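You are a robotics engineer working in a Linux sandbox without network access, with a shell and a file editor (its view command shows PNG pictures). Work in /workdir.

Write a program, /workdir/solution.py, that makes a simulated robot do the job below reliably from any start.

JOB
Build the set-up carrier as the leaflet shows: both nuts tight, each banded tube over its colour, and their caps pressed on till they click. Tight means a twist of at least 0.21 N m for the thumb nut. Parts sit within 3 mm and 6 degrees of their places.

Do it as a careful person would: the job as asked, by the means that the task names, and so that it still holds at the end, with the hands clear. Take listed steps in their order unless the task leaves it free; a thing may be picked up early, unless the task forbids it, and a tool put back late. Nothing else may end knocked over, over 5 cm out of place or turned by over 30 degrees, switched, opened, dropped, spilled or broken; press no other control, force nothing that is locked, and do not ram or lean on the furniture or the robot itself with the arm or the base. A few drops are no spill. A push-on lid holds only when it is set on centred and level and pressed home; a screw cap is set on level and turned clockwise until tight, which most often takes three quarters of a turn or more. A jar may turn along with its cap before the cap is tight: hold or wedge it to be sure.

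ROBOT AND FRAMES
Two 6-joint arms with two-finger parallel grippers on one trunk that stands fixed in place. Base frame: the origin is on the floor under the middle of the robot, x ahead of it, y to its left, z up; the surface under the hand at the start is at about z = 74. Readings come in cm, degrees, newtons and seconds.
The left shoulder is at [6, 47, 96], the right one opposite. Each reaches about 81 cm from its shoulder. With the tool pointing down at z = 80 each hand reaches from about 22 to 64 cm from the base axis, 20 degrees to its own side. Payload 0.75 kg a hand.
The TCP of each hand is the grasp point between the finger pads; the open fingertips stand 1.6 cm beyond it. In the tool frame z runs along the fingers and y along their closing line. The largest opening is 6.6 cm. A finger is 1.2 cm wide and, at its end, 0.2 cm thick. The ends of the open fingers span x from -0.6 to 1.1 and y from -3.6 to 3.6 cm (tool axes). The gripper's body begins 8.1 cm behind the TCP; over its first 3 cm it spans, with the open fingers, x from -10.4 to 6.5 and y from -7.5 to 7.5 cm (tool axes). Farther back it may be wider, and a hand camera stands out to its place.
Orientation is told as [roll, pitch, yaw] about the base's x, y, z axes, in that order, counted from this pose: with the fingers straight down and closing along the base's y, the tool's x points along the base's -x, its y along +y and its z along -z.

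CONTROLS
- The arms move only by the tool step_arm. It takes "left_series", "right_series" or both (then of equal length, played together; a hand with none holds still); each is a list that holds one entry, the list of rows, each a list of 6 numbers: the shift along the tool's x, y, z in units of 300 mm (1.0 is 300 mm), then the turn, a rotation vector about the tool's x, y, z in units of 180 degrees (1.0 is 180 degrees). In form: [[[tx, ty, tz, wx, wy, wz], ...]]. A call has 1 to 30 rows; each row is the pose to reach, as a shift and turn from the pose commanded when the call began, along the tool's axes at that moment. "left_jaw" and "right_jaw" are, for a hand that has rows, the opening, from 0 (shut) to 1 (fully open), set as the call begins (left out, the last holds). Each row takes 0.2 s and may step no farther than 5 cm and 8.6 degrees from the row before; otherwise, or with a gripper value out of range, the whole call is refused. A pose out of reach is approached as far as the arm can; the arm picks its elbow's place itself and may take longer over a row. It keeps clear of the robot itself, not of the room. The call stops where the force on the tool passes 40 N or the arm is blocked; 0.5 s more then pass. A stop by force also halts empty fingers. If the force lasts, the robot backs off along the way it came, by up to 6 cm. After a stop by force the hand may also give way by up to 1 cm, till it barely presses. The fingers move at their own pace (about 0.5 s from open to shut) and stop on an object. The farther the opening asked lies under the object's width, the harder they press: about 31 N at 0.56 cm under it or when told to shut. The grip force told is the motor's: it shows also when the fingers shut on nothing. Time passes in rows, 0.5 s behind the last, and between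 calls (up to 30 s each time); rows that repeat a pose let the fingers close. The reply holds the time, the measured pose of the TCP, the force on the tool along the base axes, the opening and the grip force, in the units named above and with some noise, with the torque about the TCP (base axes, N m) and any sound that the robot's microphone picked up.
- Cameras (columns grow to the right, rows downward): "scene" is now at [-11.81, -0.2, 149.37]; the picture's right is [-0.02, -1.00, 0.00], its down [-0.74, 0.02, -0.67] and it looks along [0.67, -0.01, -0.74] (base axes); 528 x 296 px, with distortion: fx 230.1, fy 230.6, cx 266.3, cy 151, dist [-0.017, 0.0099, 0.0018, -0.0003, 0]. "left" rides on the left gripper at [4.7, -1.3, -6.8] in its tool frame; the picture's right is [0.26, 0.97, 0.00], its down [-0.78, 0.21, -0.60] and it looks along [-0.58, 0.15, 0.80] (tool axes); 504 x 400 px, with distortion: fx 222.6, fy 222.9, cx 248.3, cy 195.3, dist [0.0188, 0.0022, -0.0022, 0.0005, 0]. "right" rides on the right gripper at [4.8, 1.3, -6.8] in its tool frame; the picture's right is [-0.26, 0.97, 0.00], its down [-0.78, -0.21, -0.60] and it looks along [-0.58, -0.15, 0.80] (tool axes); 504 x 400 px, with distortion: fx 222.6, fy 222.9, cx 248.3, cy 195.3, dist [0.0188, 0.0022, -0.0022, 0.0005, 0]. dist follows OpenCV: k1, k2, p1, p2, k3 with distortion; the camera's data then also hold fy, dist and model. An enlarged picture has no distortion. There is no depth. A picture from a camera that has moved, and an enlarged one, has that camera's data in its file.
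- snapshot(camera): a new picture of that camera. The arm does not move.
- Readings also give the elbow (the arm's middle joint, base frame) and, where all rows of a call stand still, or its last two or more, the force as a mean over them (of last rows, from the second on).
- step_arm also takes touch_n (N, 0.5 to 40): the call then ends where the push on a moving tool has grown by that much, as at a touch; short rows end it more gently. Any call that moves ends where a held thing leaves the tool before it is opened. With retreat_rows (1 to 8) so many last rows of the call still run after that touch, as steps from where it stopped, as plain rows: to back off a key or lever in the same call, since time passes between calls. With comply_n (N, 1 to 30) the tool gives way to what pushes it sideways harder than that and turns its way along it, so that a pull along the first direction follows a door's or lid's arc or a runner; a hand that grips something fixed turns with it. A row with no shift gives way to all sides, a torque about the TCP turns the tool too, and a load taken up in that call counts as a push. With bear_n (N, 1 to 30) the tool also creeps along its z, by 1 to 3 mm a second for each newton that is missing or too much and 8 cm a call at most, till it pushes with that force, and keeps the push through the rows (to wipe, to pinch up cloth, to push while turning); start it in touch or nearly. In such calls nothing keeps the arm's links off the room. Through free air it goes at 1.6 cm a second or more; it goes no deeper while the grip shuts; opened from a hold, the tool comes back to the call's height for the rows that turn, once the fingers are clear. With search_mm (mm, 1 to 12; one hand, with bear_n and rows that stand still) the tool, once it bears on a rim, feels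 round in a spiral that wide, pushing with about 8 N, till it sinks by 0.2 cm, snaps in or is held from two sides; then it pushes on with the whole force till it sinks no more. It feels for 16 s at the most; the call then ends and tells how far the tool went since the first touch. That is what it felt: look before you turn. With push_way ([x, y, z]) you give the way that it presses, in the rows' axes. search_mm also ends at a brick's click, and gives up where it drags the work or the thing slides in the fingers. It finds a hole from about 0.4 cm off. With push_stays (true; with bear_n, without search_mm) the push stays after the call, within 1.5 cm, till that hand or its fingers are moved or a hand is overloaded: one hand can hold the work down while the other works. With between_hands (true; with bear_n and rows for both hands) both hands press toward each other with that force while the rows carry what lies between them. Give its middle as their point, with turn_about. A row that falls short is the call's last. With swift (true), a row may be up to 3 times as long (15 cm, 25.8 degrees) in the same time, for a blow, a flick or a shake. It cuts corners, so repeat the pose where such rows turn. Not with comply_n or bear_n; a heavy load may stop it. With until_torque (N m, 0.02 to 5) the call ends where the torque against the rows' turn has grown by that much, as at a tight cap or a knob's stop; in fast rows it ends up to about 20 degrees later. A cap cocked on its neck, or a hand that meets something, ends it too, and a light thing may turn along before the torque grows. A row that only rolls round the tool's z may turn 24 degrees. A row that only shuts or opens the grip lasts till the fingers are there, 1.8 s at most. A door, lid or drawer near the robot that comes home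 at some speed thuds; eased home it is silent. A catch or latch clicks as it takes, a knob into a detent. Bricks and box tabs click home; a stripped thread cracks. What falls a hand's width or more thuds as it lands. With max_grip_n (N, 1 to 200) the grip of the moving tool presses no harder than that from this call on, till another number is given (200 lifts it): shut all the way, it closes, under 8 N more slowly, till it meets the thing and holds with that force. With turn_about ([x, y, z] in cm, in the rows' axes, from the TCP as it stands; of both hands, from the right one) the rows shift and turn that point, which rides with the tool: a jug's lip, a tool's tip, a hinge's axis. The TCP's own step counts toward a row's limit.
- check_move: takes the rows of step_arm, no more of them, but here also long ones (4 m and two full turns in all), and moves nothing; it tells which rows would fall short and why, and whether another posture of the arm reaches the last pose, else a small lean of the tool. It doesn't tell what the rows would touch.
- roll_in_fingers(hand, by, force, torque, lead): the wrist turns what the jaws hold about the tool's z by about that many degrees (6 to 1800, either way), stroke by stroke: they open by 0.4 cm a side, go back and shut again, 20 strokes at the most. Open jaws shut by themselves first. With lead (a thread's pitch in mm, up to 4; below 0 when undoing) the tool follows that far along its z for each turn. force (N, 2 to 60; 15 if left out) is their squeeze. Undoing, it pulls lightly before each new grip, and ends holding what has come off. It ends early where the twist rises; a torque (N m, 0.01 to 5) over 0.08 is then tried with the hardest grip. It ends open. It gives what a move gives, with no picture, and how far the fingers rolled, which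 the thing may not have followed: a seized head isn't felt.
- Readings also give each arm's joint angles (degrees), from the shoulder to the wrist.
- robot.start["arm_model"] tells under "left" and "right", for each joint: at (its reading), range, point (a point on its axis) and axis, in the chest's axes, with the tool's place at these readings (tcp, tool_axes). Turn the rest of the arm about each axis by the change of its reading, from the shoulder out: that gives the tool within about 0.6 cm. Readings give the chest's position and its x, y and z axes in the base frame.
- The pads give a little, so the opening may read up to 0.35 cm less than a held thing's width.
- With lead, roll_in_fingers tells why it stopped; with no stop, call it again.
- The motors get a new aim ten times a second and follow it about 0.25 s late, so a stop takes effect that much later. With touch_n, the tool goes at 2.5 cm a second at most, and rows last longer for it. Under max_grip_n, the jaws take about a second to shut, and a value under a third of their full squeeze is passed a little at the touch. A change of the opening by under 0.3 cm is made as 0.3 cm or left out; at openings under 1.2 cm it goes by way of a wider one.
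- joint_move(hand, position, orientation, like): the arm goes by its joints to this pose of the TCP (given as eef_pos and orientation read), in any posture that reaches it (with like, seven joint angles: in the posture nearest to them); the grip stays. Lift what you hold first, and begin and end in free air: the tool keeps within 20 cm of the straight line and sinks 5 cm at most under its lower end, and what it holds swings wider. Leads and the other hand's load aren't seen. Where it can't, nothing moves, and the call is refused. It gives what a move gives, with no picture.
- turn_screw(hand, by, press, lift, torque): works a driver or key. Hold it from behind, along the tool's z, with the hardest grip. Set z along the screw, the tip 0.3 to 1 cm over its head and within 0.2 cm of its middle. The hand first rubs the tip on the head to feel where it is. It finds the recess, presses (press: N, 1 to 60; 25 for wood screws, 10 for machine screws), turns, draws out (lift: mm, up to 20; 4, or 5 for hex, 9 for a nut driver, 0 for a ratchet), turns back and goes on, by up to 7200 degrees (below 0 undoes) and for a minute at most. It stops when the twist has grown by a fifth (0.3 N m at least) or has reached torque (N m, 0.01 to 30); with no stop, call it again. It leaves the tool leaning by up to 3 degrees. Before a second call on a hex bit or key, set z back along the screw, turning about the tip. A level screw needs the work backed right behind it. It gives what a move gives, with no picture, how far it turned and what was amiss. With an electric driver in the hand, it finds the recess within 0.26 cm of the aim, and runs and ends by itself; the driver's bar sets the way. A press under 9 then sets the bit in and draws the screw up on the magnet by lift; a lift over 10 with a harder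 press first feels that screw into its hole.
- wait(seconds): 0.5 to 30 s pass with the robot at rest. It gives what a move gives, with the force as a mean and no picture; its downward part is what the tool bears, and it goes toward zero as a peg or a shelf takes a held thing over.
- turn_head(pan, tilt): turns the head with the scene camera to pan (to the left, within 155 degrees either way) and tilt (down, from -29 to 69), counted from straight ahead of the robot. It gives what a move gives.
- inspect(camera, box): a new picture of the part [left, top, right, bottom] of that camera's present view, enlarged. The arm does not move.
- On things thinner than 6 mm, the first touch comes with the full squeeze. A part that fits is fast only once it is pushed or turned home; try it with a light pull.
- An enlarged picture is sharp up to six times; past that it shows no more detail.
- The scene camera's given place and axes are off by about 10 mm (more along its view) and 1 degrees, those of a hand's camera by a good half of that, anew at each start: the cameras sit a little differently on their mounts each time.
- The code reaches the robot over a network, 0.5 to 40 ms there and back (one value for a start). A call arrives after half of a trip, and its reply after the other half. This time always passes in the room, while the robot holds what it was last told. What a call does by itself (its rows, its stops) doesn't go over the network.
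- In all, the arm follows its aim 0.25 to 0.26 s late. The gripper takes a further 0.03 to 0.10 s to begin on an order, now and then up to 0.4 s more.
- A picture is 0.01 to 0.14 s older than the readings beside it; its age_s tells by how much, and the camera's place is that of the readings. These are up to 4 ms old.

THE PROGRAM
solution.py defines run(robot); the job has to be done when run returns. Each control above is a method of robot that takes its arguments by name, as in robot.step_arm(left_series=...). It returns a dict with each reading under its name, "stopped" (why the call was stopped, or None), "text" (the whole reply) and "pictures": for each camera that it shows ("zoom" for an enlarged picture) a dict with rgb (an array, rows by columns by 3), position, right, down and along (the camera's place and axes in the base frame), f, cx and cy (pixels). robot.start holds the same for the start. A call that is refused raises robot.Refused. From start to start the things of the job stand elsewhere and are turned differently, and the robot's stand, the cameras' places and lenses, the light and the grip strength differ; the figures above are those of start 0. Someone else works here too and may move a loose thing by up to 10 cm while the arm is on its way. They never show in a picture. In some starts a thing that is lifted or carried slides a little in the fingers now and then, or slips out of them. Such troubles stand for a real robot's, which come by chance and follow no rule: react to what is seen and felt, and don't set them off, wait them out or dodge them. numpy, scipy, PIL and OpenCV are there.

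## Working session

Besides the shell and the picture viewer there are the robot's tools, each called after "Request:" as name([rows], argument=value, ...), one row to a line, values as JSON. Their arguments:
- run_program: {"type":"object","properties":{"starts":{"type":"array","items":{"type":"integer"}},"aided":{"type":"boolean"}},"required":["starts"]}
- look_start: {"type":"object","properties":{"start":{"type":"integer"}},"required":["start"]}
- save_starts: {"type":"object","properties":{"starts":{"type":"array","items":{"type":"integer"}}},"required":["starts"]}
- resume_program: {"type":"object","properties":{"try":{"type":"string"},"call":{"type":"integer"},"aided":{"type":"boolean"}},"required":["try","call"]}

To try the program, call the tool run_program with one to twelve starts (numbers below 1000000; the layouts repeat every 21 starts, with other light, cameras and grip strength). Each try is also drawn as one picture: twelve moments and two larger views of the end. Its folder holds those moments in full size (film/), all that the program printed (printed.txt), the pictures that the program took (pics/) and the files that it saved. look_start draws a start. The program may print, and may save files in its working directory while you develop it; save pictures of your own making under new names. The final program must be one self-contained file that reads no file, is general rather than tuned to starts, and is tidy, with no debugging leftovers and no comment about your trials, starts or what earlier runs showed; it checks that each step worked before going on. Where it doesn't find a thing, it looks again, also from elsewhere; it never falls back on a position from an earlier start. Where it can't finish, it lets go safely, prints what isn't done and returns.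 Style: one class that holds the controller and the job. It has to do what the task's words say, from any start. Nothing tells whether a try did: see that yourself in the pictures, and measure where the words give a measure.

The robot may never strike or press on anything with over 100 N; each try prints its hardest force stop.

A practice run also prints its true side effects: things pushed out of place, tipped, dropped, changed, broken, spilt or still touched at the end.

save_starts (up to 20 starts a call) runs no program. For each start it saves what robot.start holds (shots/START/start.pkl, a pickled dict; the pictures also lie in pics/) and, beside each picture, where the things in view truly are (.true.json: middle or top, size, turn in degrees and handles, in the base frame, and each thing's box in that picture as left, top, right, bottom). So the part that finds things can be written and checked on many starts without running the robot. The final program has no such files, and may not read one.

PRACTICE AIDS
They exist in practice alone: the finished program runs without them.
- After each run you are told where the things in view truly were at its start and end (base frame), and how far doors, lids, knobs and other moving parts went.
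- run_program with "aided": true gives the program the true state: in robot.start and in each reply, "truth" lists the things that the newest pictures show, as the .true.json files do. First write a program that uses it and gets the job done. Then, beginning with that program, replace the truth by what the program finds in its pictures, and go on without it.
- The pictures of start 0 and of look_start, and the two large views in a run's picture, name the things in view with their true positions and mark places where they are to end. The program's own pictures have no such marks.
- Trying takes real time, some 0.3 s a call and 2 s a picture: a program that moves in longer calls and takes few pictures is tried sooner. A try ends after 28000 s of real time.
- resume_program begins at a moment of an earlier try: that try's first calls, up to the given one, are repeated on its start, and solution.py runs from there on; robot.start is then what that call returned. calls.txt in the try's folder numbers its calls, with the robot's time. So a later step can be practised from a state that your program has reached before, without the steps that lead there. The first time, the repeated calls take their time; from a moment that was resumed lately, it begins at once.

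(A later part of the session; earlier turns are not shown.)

```bash
cd /workdir && cat src/b_core.py
```

```text
class CarrierBuilder:
    """The controller for both arms and the job."""

    def __init__(self, robot):
        self.robot = robot
        self.reading = robot.start
        self.heard = ""
        self.random = np.random.RandomState(0)
        self.board = np.eye(4)
        self.head_fix = np.eye(4)
        self.balance = {}
        self.plate = Bag(kind="plate", pose=frame(PLATE_REST), place="rest")
        self.tubes = [Bag(kind="tube", pose=frame((x, y, 0)), place="holder") for x, y in HOLDERS]
        self.parts = [self.plate] + self.tubes
        self.left, self.right = self.arms = [self.make_arm("left", 1), self.make_arm("right", -1)]

    # ---- Readings and calibration

    def make_arm(self, name, sign):
        """An arm's state holds its joint offsets, its camera's mounting error and the board's shift."""
        start = self.robot.start
        model, chest = start["arm_model"][name], frame(start["chest position"], np.array(start["chest axes"]).T)
        axes = squared(chest[:3, :3] @ np.array(model["tool_axes"]).T)
        spread = np.r_[np.array([1.5, 0.8, 0.8, 3, 1.5, 2]) * DEG, [0.6] * 3, [0.6 * DEG] * 3, 1.8, 1.5, 0.4]
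        arm = Bag(name=name, sign=sign, zero=np.array(model["at"])[JOINTS] * DEG,
                  limits=np.array(model["range"])[JOINTS] * DEG, points=apply(chest, model["point"])[JOINTS],
                  axes=unit(np.array(model["axis"])[JOINTS] @ chest[:3, :3].T),
                  tool=frame(apply(chest, model["tcp"]), axes), state=np.zeros(15), cov=np.diag(spread ** 2),
                  mount=inverse(frame(start[name + "_eef_pos"], axes)) @ make_view(start["pictures"][name]).pose,
                  moves=0, held=None, grip=None, parked=False)
        self.read_arm(arm)
        arm.command, arm.seen_at = arm.q - lag(arm.q), arm.q
        return arm

    def read_arm(self, arm):
        def value(key):
            return np.array(self.reading[f"{arm.name}_{key}"])
        pose = frame(value("eef_pos"), Rotation.from_euler("xyz", value("orientation") * DEG).as_matrix() @ DOWN)
        arm.q = polish(arm, pose, value("joint angles")[JOINTS] * DEG)
        arm.opening, arm.force = float(value("opening")), value("wrist_force")

    def call(self, control, **arguments):
        reply = getattr(self.robot, control)(**arguments)
        if "left_eef_pos" in reply:
            self.reading = reply
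            self.heard += reply["text"]
            for arm in self.arms:
                self.read_arm(arm)
                if arm.held:
                    arm.held.pose = self.tool(arm) @ arm.grip
        return reply

    def tool(self, arm, q=None, state=None):
        """Where the tool truly is at these readings."""
        state = arm.state if state is None else state
        return shifted(inverse(self.board) @ chain(arm, (arm.q if q is None else q) + state[:6])[0], state[12:])

    def camera(self, arm, q, state):
        return self.tool(arm, q, state) @ nudged(arm.mount, state[6:12])

    def joints(self, arm, pose):
        """The readings at which the tool truly has this pose."""
        return angles(arm, self.board @ shifted(pose, -arm.state[12:])) - arm.state[:6]

    def shoulder(self, arm):
        return apply(inverse(self.board), arm.points[1]) + arm.state[12:]

    def heading(self, arm, point):
        way = np.asarray(point) - self.shoulder(arm)
        return np.arctan2(way[1], way[0]) / DEG

    def stretch(self, arm, pose):
        return length(pose[:3, 3] - HAND * pose[:3, 2] - self.shoulder(arm))

    @staticmethod
    def learn(arm, effect, info, twist):
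        """Kalman update from a fit that has moved a pose, which depends on the state, by a twist."""
        spread = effect @ arm.cov @ effect.T
        arm.state = arm.state + arm.cov @ effect.T @ np.linalg.solve(spread, twist)
        arm.cov = np.linalg.inv(np.linalg.inv(arm.cov) + effect.T @ info @ effect)

    def fit_camera(self, sights, guess, cov, tries=1):
        """Finds the pose of a camera, common to all the sights (view, edges from an eye)."""
        prior = np.linalg.inv(cov)

        def descend(pose, spans, edges):
            for span in spans:
                for view, _ in sights:
                    view.pose = pose
                matches = np.vstack([match_edges(view, rows, span, pose[:3, 3])
                                     for (view, _), rows in zip(sights, edges)])
                matches[:, :6] *= -1
                fit = solve_edges(matches, prior, gap(guess, pose))
                pose = fit.pose = nudged(pose, fit.twist)
            miss = gap(pose, guess)
            fit.score = fit.found - 0.25 * fit.sought - 0.3 * miss @ prior @ miss
            return fit

        best = guess
        if tries > 1:
            coarse = [model(guess[:3, 3])[::3] * [1, 1, 1, 3, 3, 3, 1, 1] for _, model in sights]
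            fits = [descend(nudged(guess, min(i, 1) * np.linalg.cholesky(cov) @ self.random.randn(6)),
                            (18, 12, 8, 5, 3), coarse) for i in range(tries)]
            top = max(fits, key=lambda f: f.score)
            for _ in range(min(tries, 30)):
                scatter = np.linalg.cholesky(np.linalg.inv(top.info / (4 * top.found + 1) + prior))
                fit = descend(nudged(top.pose, scatter @ self.random.randn(6)), (7, 5, 4, 3), coarse)
                top = max(top, fit, key=lambda f: f.score)
            best = top.pose
        return descend(best, (6, 4, 3, 2, 2), [model(best[:3, 3]) for _, model in sights])

    def fixed_solids(self):
        solids = [block(*BOARD, TABLE - 5, 0), block(-3.6, 3.6, -17.5, 17.5, 0, BED)]
        solids += [block(x - 1.8, x + 1.8, y - 1.8, y + 1.8, 0, 2.2) for x, y in HOLDERS]
        solids += [block(-17.6, -9.4, y - 0.5, y + 0.5, 0, 1.4) for y in (12.4, -12.4)]
        for kind, places in (("pin", PINS), ("stud", STUDS)):
            solids += [s for y in places for s in part_solids(kind, frame((0, y, BED)))]
        return solids

    def solids(self, *but):
        return self.fixed_solids() + [s for part in self.parts if not any(part is other for other in but)
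                                      for s in part_solids(part.kind, part.pose)]

    def landmarks(self, view, eye):
        """The edges of the fixed kit that can be seen from an eye."""
        rows = [oblong(-21.42, 11.45, -34.94, 34.94, 0, eye), oblong(-20.91, -19.3, -7.5, 7.5, 0.02),
                line((3.57, -17.5, BED), (3.57, 17.5, BED)), line((-2.81, -16.5, BED), (-2.81, 16.5, BED))]
        for side in (1, -1):
            end = side * 17.47
            rows += [line((-3.5, end, BED), (3.5, end, BED), 1 if side * eye[1] < 17.5 else 0.2),
                     line((-3.5, side * 16.5, BED), (-2.9, side * 16.5, BED))]
            rows += [line((-3.63, y + side * 2.02, 0.6), (-3.63, y + side * 2.02, 1.5)) for y in PINS]
        rows += [oblong(x - 1.77, x + 1.77, y - 1.77, y + 1.77, 2.2, eye) for x, y in HOLDERS]
        if self.plate.place != "set":
            rows += [part_edges("pin", frame((0, y, BED)), eye) for y in PINS]
        rows += [part_edges("stud", frame((0, y, BED)), eye) for y in STUDS]
        rows += [part_edges(p.kind, p.pose, eye) for p in self.parts
                 if p.place in ("rest", "set") and p.kind in ("plate", "cup")]
        rows = np.vstack(rows)
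        rows = rows[unit(rows[:, :3] - eye) @ view.pose[:3, 2] > 0.45]
        return rows[~pierced(self.solids() + view.fingers, rows[:, :3], eye, inset=0.05)]

    def set_balance(self, name, view):
        """White balance from the grey board."""
        x, y = np.mgrid[-18:11:1.0, -34:35:1.0].reshape(2, -1)
        points = np.c_[x, y, 0 * x]
        uv, inside = project(view, points)
        uv = uv[inside][~pierced(self.solids() + view.fingers, points[inside], view.pose[:3, 3])]
        if len(uv) > 150:
            grey = pixels(view.rgb, uv) + 1
            self.balance[name] = np.array([0.96, 1, 1.05]) / np.median(grey / grey[:, 1:2], axis=0)
        view.balance = self.balance.get(name, np.ones(3))

    def snap(self, arm):
        view = make_view(self.call("snapshot", camera=arm.name)["pictures"][arm.name])
        view.q, view.opening = arm.q, arm.opening
        return view

    def look(self, arm, view=None, tries=1):
        """A hand camera's picture, placed by the kit's edges; it also refines the arm's calibration."""
        view = view or self.snap(arm)
        drift = 0.02 + 0.06 * min(np.abs(view.q - arm.seen_at).max() / (20 * DEG), 1)
        arm.cov[:6, :6] += np.diag((drift * DEG * np.array([0.5, 0.7, 0.7, 1, 1, 1])) ** 2)
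        arm.seen_at = view.q
        view.pose = guess = self.camera(arm, view.q, arm.state)
        view.fingers = finger_solids(self.tool(arm, view.q), view.opening)
        effect = np.stack([gap(self.camera(arm, view.q, arm.state + 1e-4 * e), guess) / 1e-4 for e in np.eye(15)], 1)
        cov, sights = effect @ arm.cov @ effect.T, [(view, lambda eye: self.landmarks(view, eye))]
        fit = self.fit_camera(sights, guess, cov, tries)
        if fit.share < 0.5 and fit.sought > 200:
            wide = self.fit_camera(sights, guess, 25 * cov, 20)
            if wide.share > max(fit.share + 0.15, 0.55):
                fit, arm.cov = wide, 25 * arm.cov
        if fit.share > 0.35:
            self.learn(arm, effect, fit.info, gap(fit.pose, guess))
        view.fit, view.pose, view.tool = fit, self.camera(arm, view.q, arm.state), self.tool(arm, view.q)
        view.fingers = finger_solids(view.tool, view.opening)
        self.set_balance(arm.name, view)
        return view

    def calibrate(self, arm):
        """Finds the camera's mounting from the fingers, then the joints' offsets from the kit."""
        views = []
        for x, y, z, swing, lean, jaw in ((-11, 7, 19, 20, 5, 6.6), (-7, 14, 18, -35, 12, 6.6), (-14, 16, 19, 45, 0, 3),
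                                          (-16, 4, 16, 0, 25, 4.5), (-6, 6, 16, 10, 20, 6.6)):
            place = np.array([x, y * arm.sign, z], float)
            self.travel(arm, self.within_reach(arm, place, self.heading(arm, place) + swing * arm.sign, lean), jaw)
            views.append(self.snap(arm))
        sights = [(view, lambda eye, view=view: finger_edges(view.opening)) for view in views]
        fit = self.fit_camera(sights, arm.mount, arm.cov[6:12, 6:12], 60)
        self.learn(arm, np.eye(15)[6:12], fit.info / 4, gap(fit.pose, arm.mount))
        state, cov = arm.state, arm.cov
        for first in range(len(views)):
            arm.state, arm.cov = state.copy(), cov.copy()
            shares = [self.look(arm, view, 20 if i else 200).fit.share
                      for i, view in enumerate(views[first:] + views[:first])]
            if fit.share > 0.5 and sorted(shares)[1] > 0.45:
                return
        raise RuntimeError(f"the {arm.name} hand's camera does not make out the kit")

    # ---- Moving

    def play(self, arm, commands, jaw=None, **options):
        """Sends commanded joint angles as rows; tells whether they all ran."""
        for first in range(0, len(commands), 30):
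            back = inverse(chain(arm, arm.command)[0])
            rows = [gap(back @ chain(arm, c)[0], np.eye(4)) / np.repeat([30, np.pi], 3)
                    for c in commands[first:first + 30]]
            options[arm.name + "_series"] = [np.array(rows).tolist()]
            if jaw is not None:
                options[arm.name + "_jaw"] = float(np.clip(jaw / 6.6, 0, 1))
            stopped = self.call("step_arm", **options)["stopped"]
            arm.command = commands[first:first + 30][-1]
            if stopped or np.abs(arm.q - lag(arm.q) - arm.command).max() > 12 * DEG:
                arm.command, arm.moves = arm.q - lag(arm.q), 0
                return False
        return True

    def follow(self, arm, waypoints, pace=3.0, jaw=None, rest=0, free=True, **options):
        """Leads the joints through waypoints, commanding each ahead by its sag and friction."""
        arm.parked = False
        commands, q, way = [], arm.q, np.zeros(6)
        for goal in waypoints:
            stages = [chain(arm, q + (goal - q) * t)[0] for t in np.linspace(0, 1, 5)]
            steps = np.array([gap(b, a) for a, b in zip(stages, stages[1:])]).reshape(4, 2, 3)
            n = int(4 * (np.linalg.norm(steps, axis=2) / [pace, 6 * DEG]).max()) + 1
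            way = np.clip((goal - q) / (0.06 * DEG), -1, 1)
            commands += [stage - lag(stage, way) for stage in np.linspace(q, goal, n + 1)[1:]]
            q = goal
        first = gap(chain(arm, commands[0])[0], chain(arm, arm.command)[0])
        n = int(max(length(first[:3]) / 4.5, length(first[3:]) / (7.5 * DEG))) + 1
        commands = [arm.command + (commands[0] - arm.command) * i / n for i in range(1, n)] + commands
        done = self.play(arm, commands + commands[-1:] * rest, jaw, **options)
        if done and free:
            arm.moves += 1
            arm.command = arm.command + max(0.35, 1 / arm.moves) * np.abs(way) * (arm.q - q)
        return done

    def glide(self, arm, pose, pace=1.5, **options):
        """Moves the tool along a straight line."""
        start = self.tool(arm)
        way = gap(pose, start)
        n = int(length(way[:3]) / (0.95 * pace)) + 1
        return self.follow(arm, [self.joints(arm, nudged(start, way * (i + 1) / n)) for i in range(n)], pace, **options)

    def settle(self, arm, pose, point=(0, 0, 1), across=0.1, along=0.15, angle=1.0, rounds=10):
        """Corrects until a point that rides with the tool is where the pose puts it."""
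        for i in range(rounds + 1):
            now = self.tool(arm)
            miss, twist = apply(pose, point) - apply(now, point), gap(pose, now)[3:]
            slack = 1 + 0.1 * i
            if length(miss[:2]) < across * slack and abs(miss[2]) < along * slack and length(twist) < angle * DEG * slack:
                return True
            if i == rounds:
                break
            if length(twist) > 0.8 * angle * DEG:
                goal = self.joints(arm, pose)
            else:
                jac = np.stack([apply(self.tool(arm, arm.q + 1e-4 * e), point) - apply(now, point)
                                for e in np.eye(6)[:3]], 1) / 1e-4
                goal = arm.q + np.r_[np.linalg.solve(jac.T @ jac + np.eye(3), jac.T @ miss), 0, 0, 0]
            self.follow(arm, [goal])
        return False

    def set_jaw(self, arm, opening, rows=4, **options):
        self.play(arm, [arm.command] * rows, opening, **options)

    @staticmethod
    def clearance(arm, poses, opening, solids, load=None):
        """The room that each ball of the hand, and of its load, has at each of the poses."""
        balls, poses = hand_balls(opening, arm.sign), np.asarray(poses)
        if load is not None:
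            balls = np.vstack([balls, load])
        points = balls[:, :3] @ poses[:, :3, :3].transpose(0, 2, 1) + poses[:, None, :3, 3]
        leaflet = 17 + 0.25 * points[..., 2] - points[..., 0] + np.maximum(np.abs(points[..., 1]) - 26, 0)
        return np.minimum(distance(solids, points), np.minimum(leaflet, points[..., 2] - TABLE)) - balls[:, 3]

    @staticmethod
    def load(arm):
        if not arm.held:
            return None
        if arm.held.kind == "plate":
            points = [(x, y, 0) for x in (-2.8, 0, 2.8) for y in np.linspace(-17, 17, 24)]
        else:
            r, top = max(SHAPES[arm.held.kind].drums)[0], height(arm.held.kind)
            points = np.vstack([ring(0, 0, z, r)[::4, :3] for z in np.linspace(0, top, int(top / 1.5) + 2)])
        return np.c_[apply(arm.grip, points), np.zeros(len(points))]

    def reaches(self, arm, pose, limit=59.6):
        if not 16 < self.stretch(arm, pose) < limit:
            return False
        q = self.joints(arm, pose)
        return bool((q > arm.limits[:, 0] + 5 * DEG).all() and (q < arm.limits[:, 1] - 5 * DEG).all()
                    and q[4] > 15 * DEG and abs(q[3]) < 85 * DEG)

    def within_reach(self, arm, place, yaw, lean):
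        return self.drawn_in(arm, frame(place, leaning(yaw, lean)))

    def drawn_in(self, arm, pose):
        """The pose, brought back towards the shoulder as far as the reach demands."""
        back = unit((self.shoulder(arm) - pose[:3, 3]) * [1, 1, 0])
        while self.stretch(arm, pose) > 60:
            pose = shifted(pose, 0.25 * back)
        return pose

    def travel(self, arm, pose, jaw=None):
        """Goes to a pose over the lowest way that is clear, with the other arm out of the way."""
        self.park(self.left if arm is self.right else self.right)
        self.cross(arm, pose, jaw)

    def cross(self, arm, pose, jaw=None):
        start, solids, load = self.tool(arm), self.solids(arm.held), self.load(arm)
        opening = max(arm.opening, jaw or 0)
        need = min(1.8, self.clearance(arm, [start, pose], opening, solids, load).min() - 0.1)
        if length(start[:2, 3] - pose[:2, 3]) > 4:
            need = max(need, 1.2)
        for level in np.arange(min(start[2, 3], pose[2, 3], 33), 34, 1.5):
            ends = [self.drawn_in(arm, shifted(p, Z * (level - p[2, 3]))) if level > p[2, 3] else p
                    for p in (start, pose)]
            a, b = (self.joints(arm, p) for p in ends)
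            passed = [self.tool(arm, a + (b - a) * t) for t in np.linspace(0, 1, 30)]
            if self.clearance(arm, passed, opening, solids, load).min() > need:
                break
        legs = [[self.joints(arm, nudged(p, gap(to, p) * t)) for t in np.linspace(0, 1, int(abs(to - p)[2, 3] / 2) + 2)[1:]]
                if to is not p else [] for p, to in ((start, ends[0]), (ends[1], pose))]
        if not self.follow(arm, legs[0] + [b] + legs[1], jaw=jaw, rest=1):
            return False
        if length(gap(pose, self.tool(arm))[:3]) > 0.8:
            self.follow(arm, [self.joints(arm, pose)])
        return True

    def park(self, arm):
        if not arm.parked:
            self.cross(arm, inverse(self.board) @ frame((28, 50 * arm.sign, 100), DOWN))
            arm.parked = True

    # ---- The head camera

    def head_view(self, points=None):
        """The head camera's picture, enlarged round the given points."""
        if points is None:
            self.scene = make_view(self.call("snapshot", camera="scene")["pictures"]["scene"])
            return self.scene
        uv = project(self.scene, apply(inverse(self.head_fix), points))[0]
        half = np.maximum(np.ptp(uv, axis=0) / self.scene.size, 1 / 6).max() * self.scene.size / 2
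        centre = np.clip((uv.min(0) + uv.max(0)) / 2, half, self.scene.size - half)
        box = np.clip(np.r_[centre - half, centre + half], 0, np.tile(self.scene.size, 2))
        view = make_view(self.call("inspect", camera="scene", box=[int(v) for v in box])["pictures"]["zoom"])
        view.given, view.pose = view.pose, self.head_fix @ view.pose
        return view

    def head_look(self, x0, x1, y0, y1, top=6):
        view = self.head_view(np.array([(x, y, z) for x in (x0, x1) for y in (y0, y1) for z in (TABLE, top)]))
        cov = np.diag(np.repeat([0.3, 0.15 * DEG], 3) ** 2)
        view.fit = self.fit_camera([(view, lambda eye: self.landmarks(view, eye))], view.pose, cov)
        view.pose = view.fit.pose
        self.set_balance("scene", view)
        return view

    def board_guesses(self, view):
        """Likely poses of the board, from the picture's edges as seen from above."""
        x, y = np.mgrid[5:100:0.5, -75:75:0.5]
        uv = project(view, np.dstack([x, y, np.full_like(x, BOARD_HEIGHT + BED)]))[0]
        above = cv2.remap(view.layers, uv.astype(np.float32), None, cv2.INTER_LINEAR, borderMode=cv2.BORDER_REPLICATE)
        slopes = [np.minimum(np.linalg.norm(np.gradient(above, axis=i), axis=2), 12) for i in (0, 1)]
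        eye = view.pose[:3, 3] - (52, 0, BOARD_HEIGHT)
        rows = self.landmarks(Bag(pose=frame(eye, view.pose[:3, :3]), fingers=[]), eye)
        guesses = []
        for yaw in np.arange(-30, 31, 2) * DEG:
            seen = moved(frame(axes=turn(Z * yaw)), rows)
            flat = eye + (seen[:, :3] - eye) * ((BED - eye[2]) / (seen[:, 2] - eye[2]))[:, None]
            low, score = flat[:, :2].min(0) - 1, 0
            cells = np.rint(2 * (flat[:, :2] - low)).astype(int)
            for i in (0, 1):
                stencil = np.zeros(cells.max(0) + 3, np.float32)
                np.add.at(stencil, tuple(cells.T), np.abs(seen[:, 4 - i]))
                stencil = cv2.GaussianBlur(stencil, (0, 0), 1) - cv2.GaussianBlur(stencil, (0, 0), 4)
                score = score + cv2.matchTemplate(slopes[i], stencil, cv2.TM_CCORR)
            i, j = np.unravel_index(score.argmax(), score.shape)
            guesses.append((score.max(), frame((x[i, j] - low[0], y[i, j] - low[1], BOARD_HEIGHT), turn(Z * yaw))))
        return [pose for _, pose in sorted(guesses, key=lambda g: -g[0])[:2]]

    def find_board(self):
        for arm in self.arms:
            start = chain(arm, arm.q)[0]
            over = shifted(start, Z * max(0, 101 - start[2, 3]))
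            self.follow(arm, [angles(arm, over), angles(arm, frame((28, 50 * arm.sign, 100), DOWN))], jaw=6.6)
            arm.parked = True
        corners = np.array([(x, y, 0) for x in (-26, 16) for y in (-40, 40)])
        for pan, dip in ((0, 52), (0, 45), (20, 52), (-20, 52)):
            self.call("turn_head", pan=pan, tilt=dip)
            self.call("wait", seconds=0.5)
            for guess in self.board_guesses(self.head_view()):
                self.head_fix = inverse(guess)
                view = self.head_view(corners)
                swing = np.eye(6)
                swing[:3, 3:] = np.cross(view.pose[:3, 3], np.eye(3))
                cov = swing @ np.diag(np.repeat([0.8, 1.2 * DEG], 3) ** 2) @ swing.T
                cov[:3, :3] += 2.5 ** 2 * np.outer(view.pose[:3, 2], view.pose[:3, 2])
                fit = self.fit_camera([(view, lambda eye: self.landmarks(view, eye))], view.pose, cov, 40)
                if fit.share > 0.5:
                    self.head_fix = fit.pose @ inverse(view.given)
                    board, eye = inverse(self.head_fix), view.given[:3, 3]
                    place = eye + (board[:3, 3] - eye) * (eye[2] - BOARD_HEIGHT) / (eye[2] - board[2, 3])
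                    reach = np.sqrt(length(board[:3, 3] - eye) ** 2 - (eye[2] - BOARD_HEIGHT) ** 2)
                    place[:2] = (place[:2] + eye[:2] + unit(place[:2] - eye[:2]) * reach) / 2
                    self.board = frame(place, turn(Z * np.arctan2(-board[0, 1], board[1, 1])))
                    return
        raise RuntimeError("the kit board is not to be seen")
```

```bash
cd /workdir && cat src/c_parts.py src/d_grasp.py
```

```text
    # ---- Finding and measuring parts

    def support(self, x, y):
        """The height at which a loose part would stand."""
        floor = np.where((np.abs(x) < 3.6) & (np.abs(y) < 17.5), BED, ground(x, y))
        over = apply(inverse(self.plate.pose), np.stack([x, y, floor], -1))
        on_plate = (np.abs(over[..., :2]) < (2.8, 17)).all(-1) & (self.plate.place != "held")
        return np.where(on_plate, self.plate.pose[2, 3] + 0.6, floor)

    def screens(self, view, kind, but=None):
        """What can hide a part of this kind without having its colour."""
        alike = ("cup", "nut") if kind in ("cup", "nut") else (kind,)
        return self.fixed_solids()[1:] + view.fingers + [
            s for p in self.parts if p is not but and p.kind not in alike for s in part_solids(p.kind, p.pose)]

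    @staticmethod
    def cover(view, points, solids, image):
        """For each row of points: the share of the visible ones that have the colour, and the share that is visible."""
        uv, seen = project(view, points)
        colour = pixels(image, uv) * seen
        likely = (colour.mean(1) > 0.15) | (len(points) == 1)
        seen[likely] &= ~pierced(solids, points[likely].reshape(-1, 3), view.pose[:3, 3],
                                 inset=-0.15).reshape(-1, points.shape[1])
        return likely * (colour * seen).sum(1) / (seen.sum(1) + 0.12 * (~seen).sum(1)), seen.mean(1)

    def spot(self, view, kind, area, but=None):
        """The most likely centre of a part of this kind in an area, apart from the known parts, or None."""
        image = tint(view, kind).copy()
        for part in self.parts:
            if part is not but and part.kind in ("cup", "nut", "cap") and (part.kind == "cap") == (kind == "cap"):
                image[silhouette(view, part.kind, part.pose, 0.3)] *= 0.35 if kind == "cup" else 0
        x, y = np.mgrid[area[0]:area[1]:0.4, area[2]:area[3]:0.4].reshape(2, -1)
        centres = np.c_[x, y, self.support(x, y) + height(kind) / 2]
        score = self.cover(view, centres[:, None] + filling(kind), self.screens(view, kind, but), image)[0]
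        best = (score > score.max() - 0.02) & (np.linalg.norm(centres - centres[score.argmax()], axis=1) < 2)
        return centres[best].mean(0) if score.max() > (0.6 if kind == "cup" else 0.4) else None

    def fit_part(self, part, views, start, guess, prior, spans=(10, 7, 5, 3, 2.5, 2.5), coarse=2):
        """Lays a part's edges on the pictures; the first, coarse rounds go by its outline and colour."""
        kind, centre = part.kind, frame(apply(inverse(part.pose), middle(part)))
        pose, guess = start @ centre, guess @ centre
        others, solids = [], self.solids(part)
        for view in views:
            sight = view.pose[:3, 3] + np.outer(np.linspace(0, 1, 60), pose[:3, 3] - view.pose[:3, 3])
            near = 18 if kind == "plate" else 2.5 + height(kind) / 2
            others.append([s for s in solids if ((sight > s.low - near) & (sight < s.high + near)).all(1).any()]
                          + view.fingers)
        for i, span in enumerate(spans):
            own, matches = part_solids(kind, pose @ inverse(centre)), []
            for view, solids in zip(views, others):
                eye, layers = view.pose[:3, 3], None
                rows = part_edges(kind, pose @ inverse(centre), eye)
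                rows = rows[~pierced(own[:2 if kind == "cup" else None] + solids, rows[:, :3], eye, inset=0.02)]
                if i < coarse and kind in ("cup", "nut", "cap"):
                    aside = 0.12 * unit(np.cross(rows[:, 3:6], rows[:, :3] - eye))
                    rows = rows[pierced(own, rows[:, :3] + aside, eye, True) != pierced(own, rows[:, :3] - aside, eye, True)]
                    layers = 60 * cv2.GaussianBlur(tint(view, kind), (0, 0), 1)
                matches.append(match_edges(view, rows, span, pose[:3, 3], layers))
            fit = solve_edges(np.vstack(matches), prior, gap(guess, pose))
            pose = nudged(pose, fit.twist)
        fit.pose = pose @ inverse(centre)
        fit.spread = np.sqrt(np.diag(np.linalg.inv(fit.info + prior)))
        fit.score = (fit.share + self.overlap(part, views, fit.pose)) / 2 if kind in ("cup", "nut", "cap") else fit.share
        return fit

    def overlap(self, part, views, pose):
        """How well a pose explains the part's colour round it, from 0 to 1."""
        both = either = 0.0
        for view in views:
            inner = silhouette(view, part.kind, pose)
            v, u = np.nonzero(silhouette(view, part.kind, pose, 0.7))
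            uv = np.c_[u, v][self.random.permutation(len(u))[:700]]
            rays = unit(np.c_[(uv - view.centre) / view.focal, np.ones(len(uv))])
            points = apply(view.pose, rays * (length(apply(pose, Z * height(part.kind) / 2) - view.pose[:3, 3]) - 1))
            alike = [s for p in self.parts if p is not part and p.kind != "plate" for s in part_solids(p.kind, p.pose)
                     if (p.kind == "cap") == (part.kind == "cap")]
            uv = uv[~pierced(alike + view.fingers, points, view.pose[:3, 3], True, -0.1)
                    & ~pierced(self.screens(view, part.kind, part), points, view.pose[:3, 3])]
            colour, shape = pixels(tint(view, part.kind), uv), pixels(inner, uv)
            both, either = both + (colour * shape).sum(), either + np.maximum(colour, shape).sum()
        return both / (either + 5)

    def fit_loose(self, part, views):
        """The pose of a loose part near its last place: standing flat if that fits, else lying any way."""
        kind, half = part.kind, height(part.kind) / 2
        shifts = np.mgrid[-1.8:1.9:0.3, -1.8:1.9:0.3, -1.2:1.3:0.3].reshape(3, -1).T
        points = (middle(part) + shifts)[:, None] + filling(kind)[::2] @ part.pose[:3, :3].T
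        score = np.mean([self.cover(view, points, self.screens(view, kind, part), tint(view, kind))[0]
                         for view in views], 0) - 0.03 * np.linalg.norm(shifts * (1, 1, 2), axis=1)
        centre = middle(part) + shifts[score > score.max() - 0.02].mean(0)

        def attempt(place, axis, prior):
            pose = frame(place - half * axis, upright(axis))
            return self.fit_part(part, views, pose, pose, prior, (14, 10, 7, 5, 3, 2.5, 2.5), 3)

        eye, flats = views[-1].pose[:3, 3], []
        floors = set(self.support(*(centre[:2, None] + np.array([[-2, -2, 2, 2], [-2, 2, -2, 2]]))))
        for floor in floors:
            place = eye + (centre - eye) * (floor + half - eye[2]) / (centre[2] - eye[2])
            fit = attempt(place, Z, firmness(np.eye(3), (2, 2, 0.003), 0.03))
            if self.support(*fit.pose[:2, 3]) == floor:
                flats.append(fit)
        flat = max(flats, key=lambda f: f.score, default=Bag(score=0.0))
        flat.flat = True
        if flat.score > (0.75 if floors == {0.0} else 0.92):
            return flat
        outward = [-X, X, -Y, Y][int(np.argmin(np.abs(centre[[0, 0, 1, 1]] - BOARD)))]
        axes = [turn(Z * swing * DEG) @ (Z * np.cos(lean * DEG) + outward * np.sin(lean * DEG))
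                for lean, swings in ((15, (0,)), (35, (0, 90, 180, 270)), (60, (-40, 0, 40)),
                                     (90, range(0, 360, 45)), (180, (0,))) for swing in swings]
        fits = [attempt(centre, axis, firmness(np.eye(3), (2, 2, 0.6), 30)) for axis in axes + [part.pose[:3, 2]]]
        best = max(fits, key=lambda f: f.score - 0.0003 * tilt(f.pose))
        best.flat = False
        return flat if flat.score > best.score - (0.08 if tilt(best.pose) < 7 else 0.03) else best

    def place_by(self, part, views):
        """Updates a loose part's pose from pictures; tells whether they show it."""
        fit = self.fit_loose(part, views)
        if fit.score > 0.5:
            part.pose, part.flat = fit.pose, fit.flat
        return fit.score > 0.5

    def forget(self, part):
        self.parts, part.place = [p for p in self.parts if p is not part], "lost"

    def lacking(self, kind):
        return (2 if kind == "nut" else 4) - sum(p.kind == kind for p in self.parts)

    def discover(self, view, area, kinds=("cup", "nut", "cap")):
        """Adds the lacking parts that a picture shows in an area."""
        for kind in kinds:
            while self.lacking(kind):
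                centre = self.spot(view, kind, area)
                if centre is None:
                    break
                part = Bag(kind=kind, pose=frame(centre - Z * height(kind) / 2), place="loose", flat=True)
                self.place_by(part, [view])
                self.parts.append(part)

    def track(self, view):
        """Follows the loose parts near a hand's camera that are no longer where they were."""
        for part in [p for p in self.parts if p.place == "loose" and p.kind in ("cup", "nut", "cap")]:
            was, kind = middle(part), part.kind
            if length(was - view.pose[:3, 3]) > 28:
                continue
            share, seen = self.cover(view, (was + filling(kind))[None], self.screens(view, kind), tint(view, kind))
            if seen[0] > 0.6 and share[0] < (0.45 if part.flat else 0.2):
                centre = self.spot(view, kind, np.repeat(was[:2], 2) + (-11, 11, -11, 11), part)
                if centre is None:
                    self.forget(part)
                else:
                    part.pose = frame(centre - Z * height(kind) / 2)
                    self.place_by(part, [view])

    def survey(self):
        """Finds the loose cups, nuts and caps afresh with the head camera."""
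        for arm in self.arms:
            self.park(arm)
        for part in [p for p in self.parts if p.place == "loose" and p.kind in ("cup", "nut", "cap")]:
            self.forget(part)
        views = [(self.head_look(-26, 15, y0 - 2, y1 + 2), (-26, 15.5, y0, y1)) for y0, y1 in ((0, 39), (-39.5, 0.4))]
        for kind in ("cup", "nut", "cap"):
            for view, area in views:
                self.discover(view, area, [kind])

    # ---- Planning how a part gets to its place

    def holds(self, arm, part, pose, rock=0):
        """For each way to hold the part (lean, level): the cost and tool pose of the best that is free at a pose.
        With rock, the part may be tilted by that much, so that the tool leans less."""
        spec, heading = HOLDS[part.kind], self.heading(arm, pose[:3, 3])
        radius, rest = SHAPES[part.kind].drums[0][0], upright(pose[:3, 2])
        ways = []
        for lean in LEANS:
            eased = np.clip(np.clip(lean, -20, 34), lean - rock, lean + rock)
            for swing in range(-165, 181, 15):
                axes = rest @ leaning(heading + swing, eased)
                axis = axes @ leaning(0, lean)[2]
                foot = pose[:3, 3] + Z * radius * abs(np.sin((lean - eased) * DEG))
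                for rank, level in enumerate(spec.levels if axes[2, 2] < -0.5 else ()):
                    tool = frame(foot + level * axis - axes @ PAD, axes)
                    stretch = self.stretch(arm, tool)
                    if 22 < stretch < 59.6:
                        cost = (0.8 * rank + ramp(stretch, 56.5, 59.6) ** 2 + abs(swing) / 70 + abs(lean - eased) / 10
                                + 5 * (1 + axes[2, 2]) + 2 * abs(axes[2, 1]) + 2 * max(axes[2, 0], 0))
                        ways.append(Bag(key=(lean, level), tool=tool, cost=cost, pose=frame(foot, upright(axis))))
        best = {}
        if ways:
            room = self.clearance(arm, [w.tool for w in ways], spec.width + 1.1, self.solids(part))
            for way, least, crowding in zip(ways, room.min(1), np.exp(-np.maximum(room, 0) / 0.4).sum(1)):
                way.cost += 0.2 * crowding + 100 * (least < 0.1)
            for way in sorted(ways, key=lambda w: w.cost):
                if way.cost < 100 and way.key not in best and self.reaches(arm, way.tool):
                    best[way.key] = way
        return best

    @staticmethod
    def matched(arm, takes, leaves):
        """The cheapest transfer with the same hold at both ends, or None."""
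        plans = [Bag(arm=arm, take=takes[key].tool, leave=way.tool, goal=way.pose, cost=takes[key].cost + way.cost)
                 for key, way in leaves.items() if key in takes]
        return min(plans, key=lambda p: p.cost, default=None)

    def stations(self, part, arms):
        """Places within the reach of these arms where a part can be set down to be taken anew."""
        if part.kind == "tube":
            seats = [(0, y, TUBE_SEAT) for y in PINS] + [(x, y, 0) for x, y in HOLDERS]
            return [frame(seat) for seat in seats if all(length(t.pose[:3, 3] - seat) > 2.5 for t in self.tubes)]
        radius = SHAPES[part.kind].drums[0][0]
        x, y = np.mgrid[BOARD[0] + radius + 0.85:BOARD[1] - radius - 1:0.5, -30:31].reshape(2, -1)
        points = np.c_[x, y, np.full_like(x, 1.4)]
        room = distance(self.solids(part)[1:], points) - radius
        far = np.max([np.linalg.norm((points - self.shoulder(arm))[:, :2], axis=1) for arm in arms], 0)
        cost = (np.maximum(far, 54) / 4 - 1.5 * np.minimum(room, 3) + 100 * (room < 0.8)
                + 0.03 * np.linalg.norm(points - part.pose[:3, 3], axis=1))
        places = []
        while cost.min() < 100 and len(places) < 3:
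            places.append(frame(points[cost.argmin()] * (1, 1, 0)))
            cost[np.linalg.norm(points - points[cost.argmin()], axis=1) < 5] = 200
        return places

    def plan(self, part, goal):
        """The next transfer that brings a part nearer to its goal: straight there, or to a station."""
        takes = {arm.name: self.holds(arm, part, part.pose) for arm in self.arms}
        leaves = {arm.name: self.holds(arm, part, goal) for arm in self.arms}
        if part.kind == "nut":
            leaves = {name: {key: way for key, way in ways.items() if key[0] == min(abs(k[0]) for k in ways)}
                      for name, ways in leaves.items()}
        plans = []
        for arm in self.arms:
            direct = self.matched(arm, takes[arm.name], leaves[arm.name])
            if direct and (part.kind != "nut" or part.flat):
                direct.final = True
                plans.append(direct)
        least = min((way.cost for ways in leaves.values() for way in ways.values()), default=0)
        for first in self.arms:
            start = min((way.cost for way in takes[first.name].values()), default=None)
            for second in self.arms:
                if start is None or not leaves[second.name] or any(p.cost < start + least + 4.5 for p in plans):
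                    continue
                for station in self.stations(part, (first, second)):
                    there = self.matched(first, takes[first.name], self.holds(first, part, station, HOLDS[part.kind].rock))
                    onward = there and self.matched(second, self.holds(second, part, station), leaves[second.name])
                    if onward:
                        there.final, there.cost = False, there.cost + onward.cost + 3
                        plans.append(there)
                        if part.kind != "tube":
                            break
        return min(plans, key=lambda p: p.cost, default=None)

    # ---- Taking and leaving parts

    def vantage(self, arm, tool, back=7.0, opening=6.6):
        """A free pose from which the hand's camera looks at what the tool would grip."""
        ways = (unit(0.3 * Z - tool[:3, 2]), unit(1.5 * Z - tool[:3, 2]), Z)
        poses = [self.drawn_in(arm, shifted(tool, way * (back + more))) for more in (0, 2, 4, 7) for way in ways]
        free = self.clearance(arm, poses, opening, self.solids()).min(1) > 0.6
        return poses[free.argmax() if free.any() else -1]

    def side_views(self, arm, point):
        """Two pictures of a point, from its left and its right."""
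        views = []
        for swing in (50, -50):
            axes = leaning(self.heading(arm, point) + swing, 12)
            self.travel(arm, self.vantage(arm, frame(point, axes)), 6.6)
            views.append(self.look(arm))
        return views

    def approach(self, part, goal):
        """Brings a hand over a loose part and measures it. Gives the plan and the pictures, or None."""
        for _ in range(4):
            plan, was = self.plan(part, goal), middle(part)
            arm = plan.arm if plan else min(self.arms, key=lambda a: length(self.shoulder(a) - was))
            take = plan.take if plan else frame(was, leaning(self.heading(arm, was), 20))
            self.travel(arm, self.vantage(arm, take), 6.6)
            views = [self.look(arm)]
            self.track(views[0])
            if part.place == "lost":
                return None
            if length(middle(part) - was) > 2.5:
                continue
            if not (self.place_by(part, views) and part.flat):
                views += self.side_views(arm, middle(part))
                if not self.place_by(part, views):
                    self.forget(part)
                    return None
            plan = self.plan(part, goal)
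            if not plan:
                return None
            if plan.arm is arm:
                plan.views = views
                return plan
        return None

    def take(self, part, plan):
        """Grips a part as planned and lifts it clear; tells whether the hand has it."""
        arm, spec = plan.arm, HOLDS[part.kind]
        up = unit(Z - plan.take[:3, 1] * plan.take[2, 1])
        top = max(solid.high[2] for solid in part_solids(part.kind, part.pose))
        rise = up * (top + 1.6 - apply(plan.take, PAD)[2]) / up[2]
        self.travel(arm, shifted(plan.take, rise), spec.width + 1.2)
        if part.place == "loose":
            view, was = self.look(arm), part.pose
            prior = firmness(np.eye(3), (0.3, 0.3, 0.003), 0.03) if part.flat else firmness(np.eye(3), 0.06, 2)
            fit = self.fit_part(part, [view], was, was, prior)
            if fit.score < 0.5 or length(gap(fit.pose, was)[:3]) > 0.7:
                self.track(view)
                return False
            part.pose, plan.take = fit.pose, shifted(plan.take, gap(fit.pose, was)[:3])
        self.settle(arm, shifted(plan.take, rise), PAD, 0.2, 0.6, 2, 3)
        self.glide(arm, shifted(plan.take, 0.15 * up), 0.8)
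        self.settle(arm, plan.take, PAD, 0.12, 0.1, 2, 4)
        self.set_jaw(arm, 0, 5)
        if abs(arm.opening - spec.width + 0.1) > 0.55:
            self.let_go(arm, spec.width + 1.2, rise)
            return False
        grip = inverse(self.tool(arm)) @ part.pose
        grip = frame(grip[:3, 3] * (1, 0, 1), upright(unit(grip[:3, 2] * (1, 0, 1))))
        depth = 2.2 if part.place == "holder" else 5.0 if part.kind == "tube" and part.place != "loose" else 0.0
        arm.held, arm.grip, part.place = part, grip, "held"
        self.check_grip(arm)
        self.glide(arm, shifted(self.tool(arm), Z * (depth + 2)), 0.8)
        return self.holding(arm)

    def holding(self, arm):
        """Whether the fingers still have the part; if not, it is given up as lost."""
        if arm.held and arm.opening < min(HOLDS[arm.held.kind].width - 1, 3):
            self.forget(arm.held)
            arm.held = None
        return arm.held is not None

    def check_grip(self, arm):
        """Measures how the part sits in the fingers; tells whether the picture shows it there."""
        if not self.holding(arm):
            return False
        part, view = arm.held, self.look(arm)
        guess, axes = view.tool @ arm.grip, view.tool[:3, :3]
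        fit = self.fit_part(part, [view], guess, guess, firmness(axes, (0.15, 0.05, 0.15), (1, 3, 1)))
        arm.fit = fit
        if fit.score > 0.45:
            part.pose, arm.grip = fit.pose, inverse(view.tool) @ fit.pose
        return fit.score > 0.45

    @staticmethod
    def tool_for(plan, rise=0.0, offset=np.zeros(6)):
        """The tool's pose that brings the held part over its goal; a round part may turn about its axis."""
        grip, like, goal = plan.arm.grip, plan.leave[:3, :3], shifted(nudged(plan.goal, offset), Z * rise)
        if plan.arm.held.kind == "plate":
            return goal @ inverse(grip)
        axes = upright(goal[:3, 2]) @ upright(like @ grip[:3, 2]).T @ like
        return frame(goal[:3, 3] - axes @ grip[:3, 3], axes)

    def align(self, plan, rise, across=0.1, angle=1.0):
        """Carries the held part to just over its goal and lines it up; tells whether it is there."""
        arm = plan.arm
        self.travel(arm, self.tool_for(plan, rise + 1.2))
        for first in (True, False, False, False):
            before = arm.held.pose
            if not self.check_grip(arm):
                return False
            if not first and length(gap(arm.held.pose, before)[:3]) < 0.12:
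                break
            self.settle(arm, self.tool_for(plan, rise), arm.grip[:3, 3], across, 0.25, angle, 6)
        return self.holding(arm)

    def lower(self, plan, stop=0.0, patience=7):
        """Feels the held part down to its goal, steering it back to the middle where it catches.
        Tells how far over the goal it has stopped."""
        arm, offset, stuck = plan.arm, np.zeros(6), 0
        lowest = above = arm.held.pose[2, 3] - plan.goal[2, 3]
        while stuck < patience and above > stop + (0.3 if stuck else 0.12):
            circle = 0.12 * (stuck > 2) * np.r_[np.cos(2.1 * stuck), np.sin(2.1 * stuck), 0, 0, 0, 0]
            aim = max(above - 0.55, stop - 0.1) - 0.06 * stuck
            self.glide(arm, self.tool_for(plan, aim, offset + circle), 0.5, free=False)
            if not self.holding(arm):
                break
            miss = gap(plan.goal, arm.held.pose) + circle
            offset[:2] = np.clip(offset[:2] + (0.7 if stuck else 0.4) * miss[:2], -0.6, 0.6)
            offset[5] = np.clip(offset[5] + 0.4 * miss[5], -DEG, DEG) * (arm.held.kind == "plate")
            above = -miss[2]
            stuck, lowest = (0, above) if above < lowest - 0.2 else (stuck + 1, lowest)
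        return above

    def let_go(self, arm, opening, away):
        self.set_jaw(arm, opening)
        if arm.held:
            arm.held.place, arm.held.flat, arm.held = "loose", False, None
        self.glide(arm, shifted(self.tool(arm), away), 0.8)

    def seated(self, arm, part, goal, slack=0.25):
        """Looks whether a part that has been let go sits at its goal."""
        self.travel(arm, self.vantage(arm, self.tool(arm), 3), 6.6)
        fit = self.fit_part(part, [self.look(arm)], goal, goal, firmness(np.eye(3), (0.3, 0.3, 0.15), 3))
        miss = gap(fit.pose, goal)
        part.pose, arm.fit = fit.pose, fit
        if fit.share > 0.5 and length(miss[:2]) < slack and abs(miss[2]) < slack and tilt(fit.pose) < 4:
            part.place, part.pose = "set", shifted(goal, miss[:3] * (1, 1, 0))
        return part.place == "set"
```

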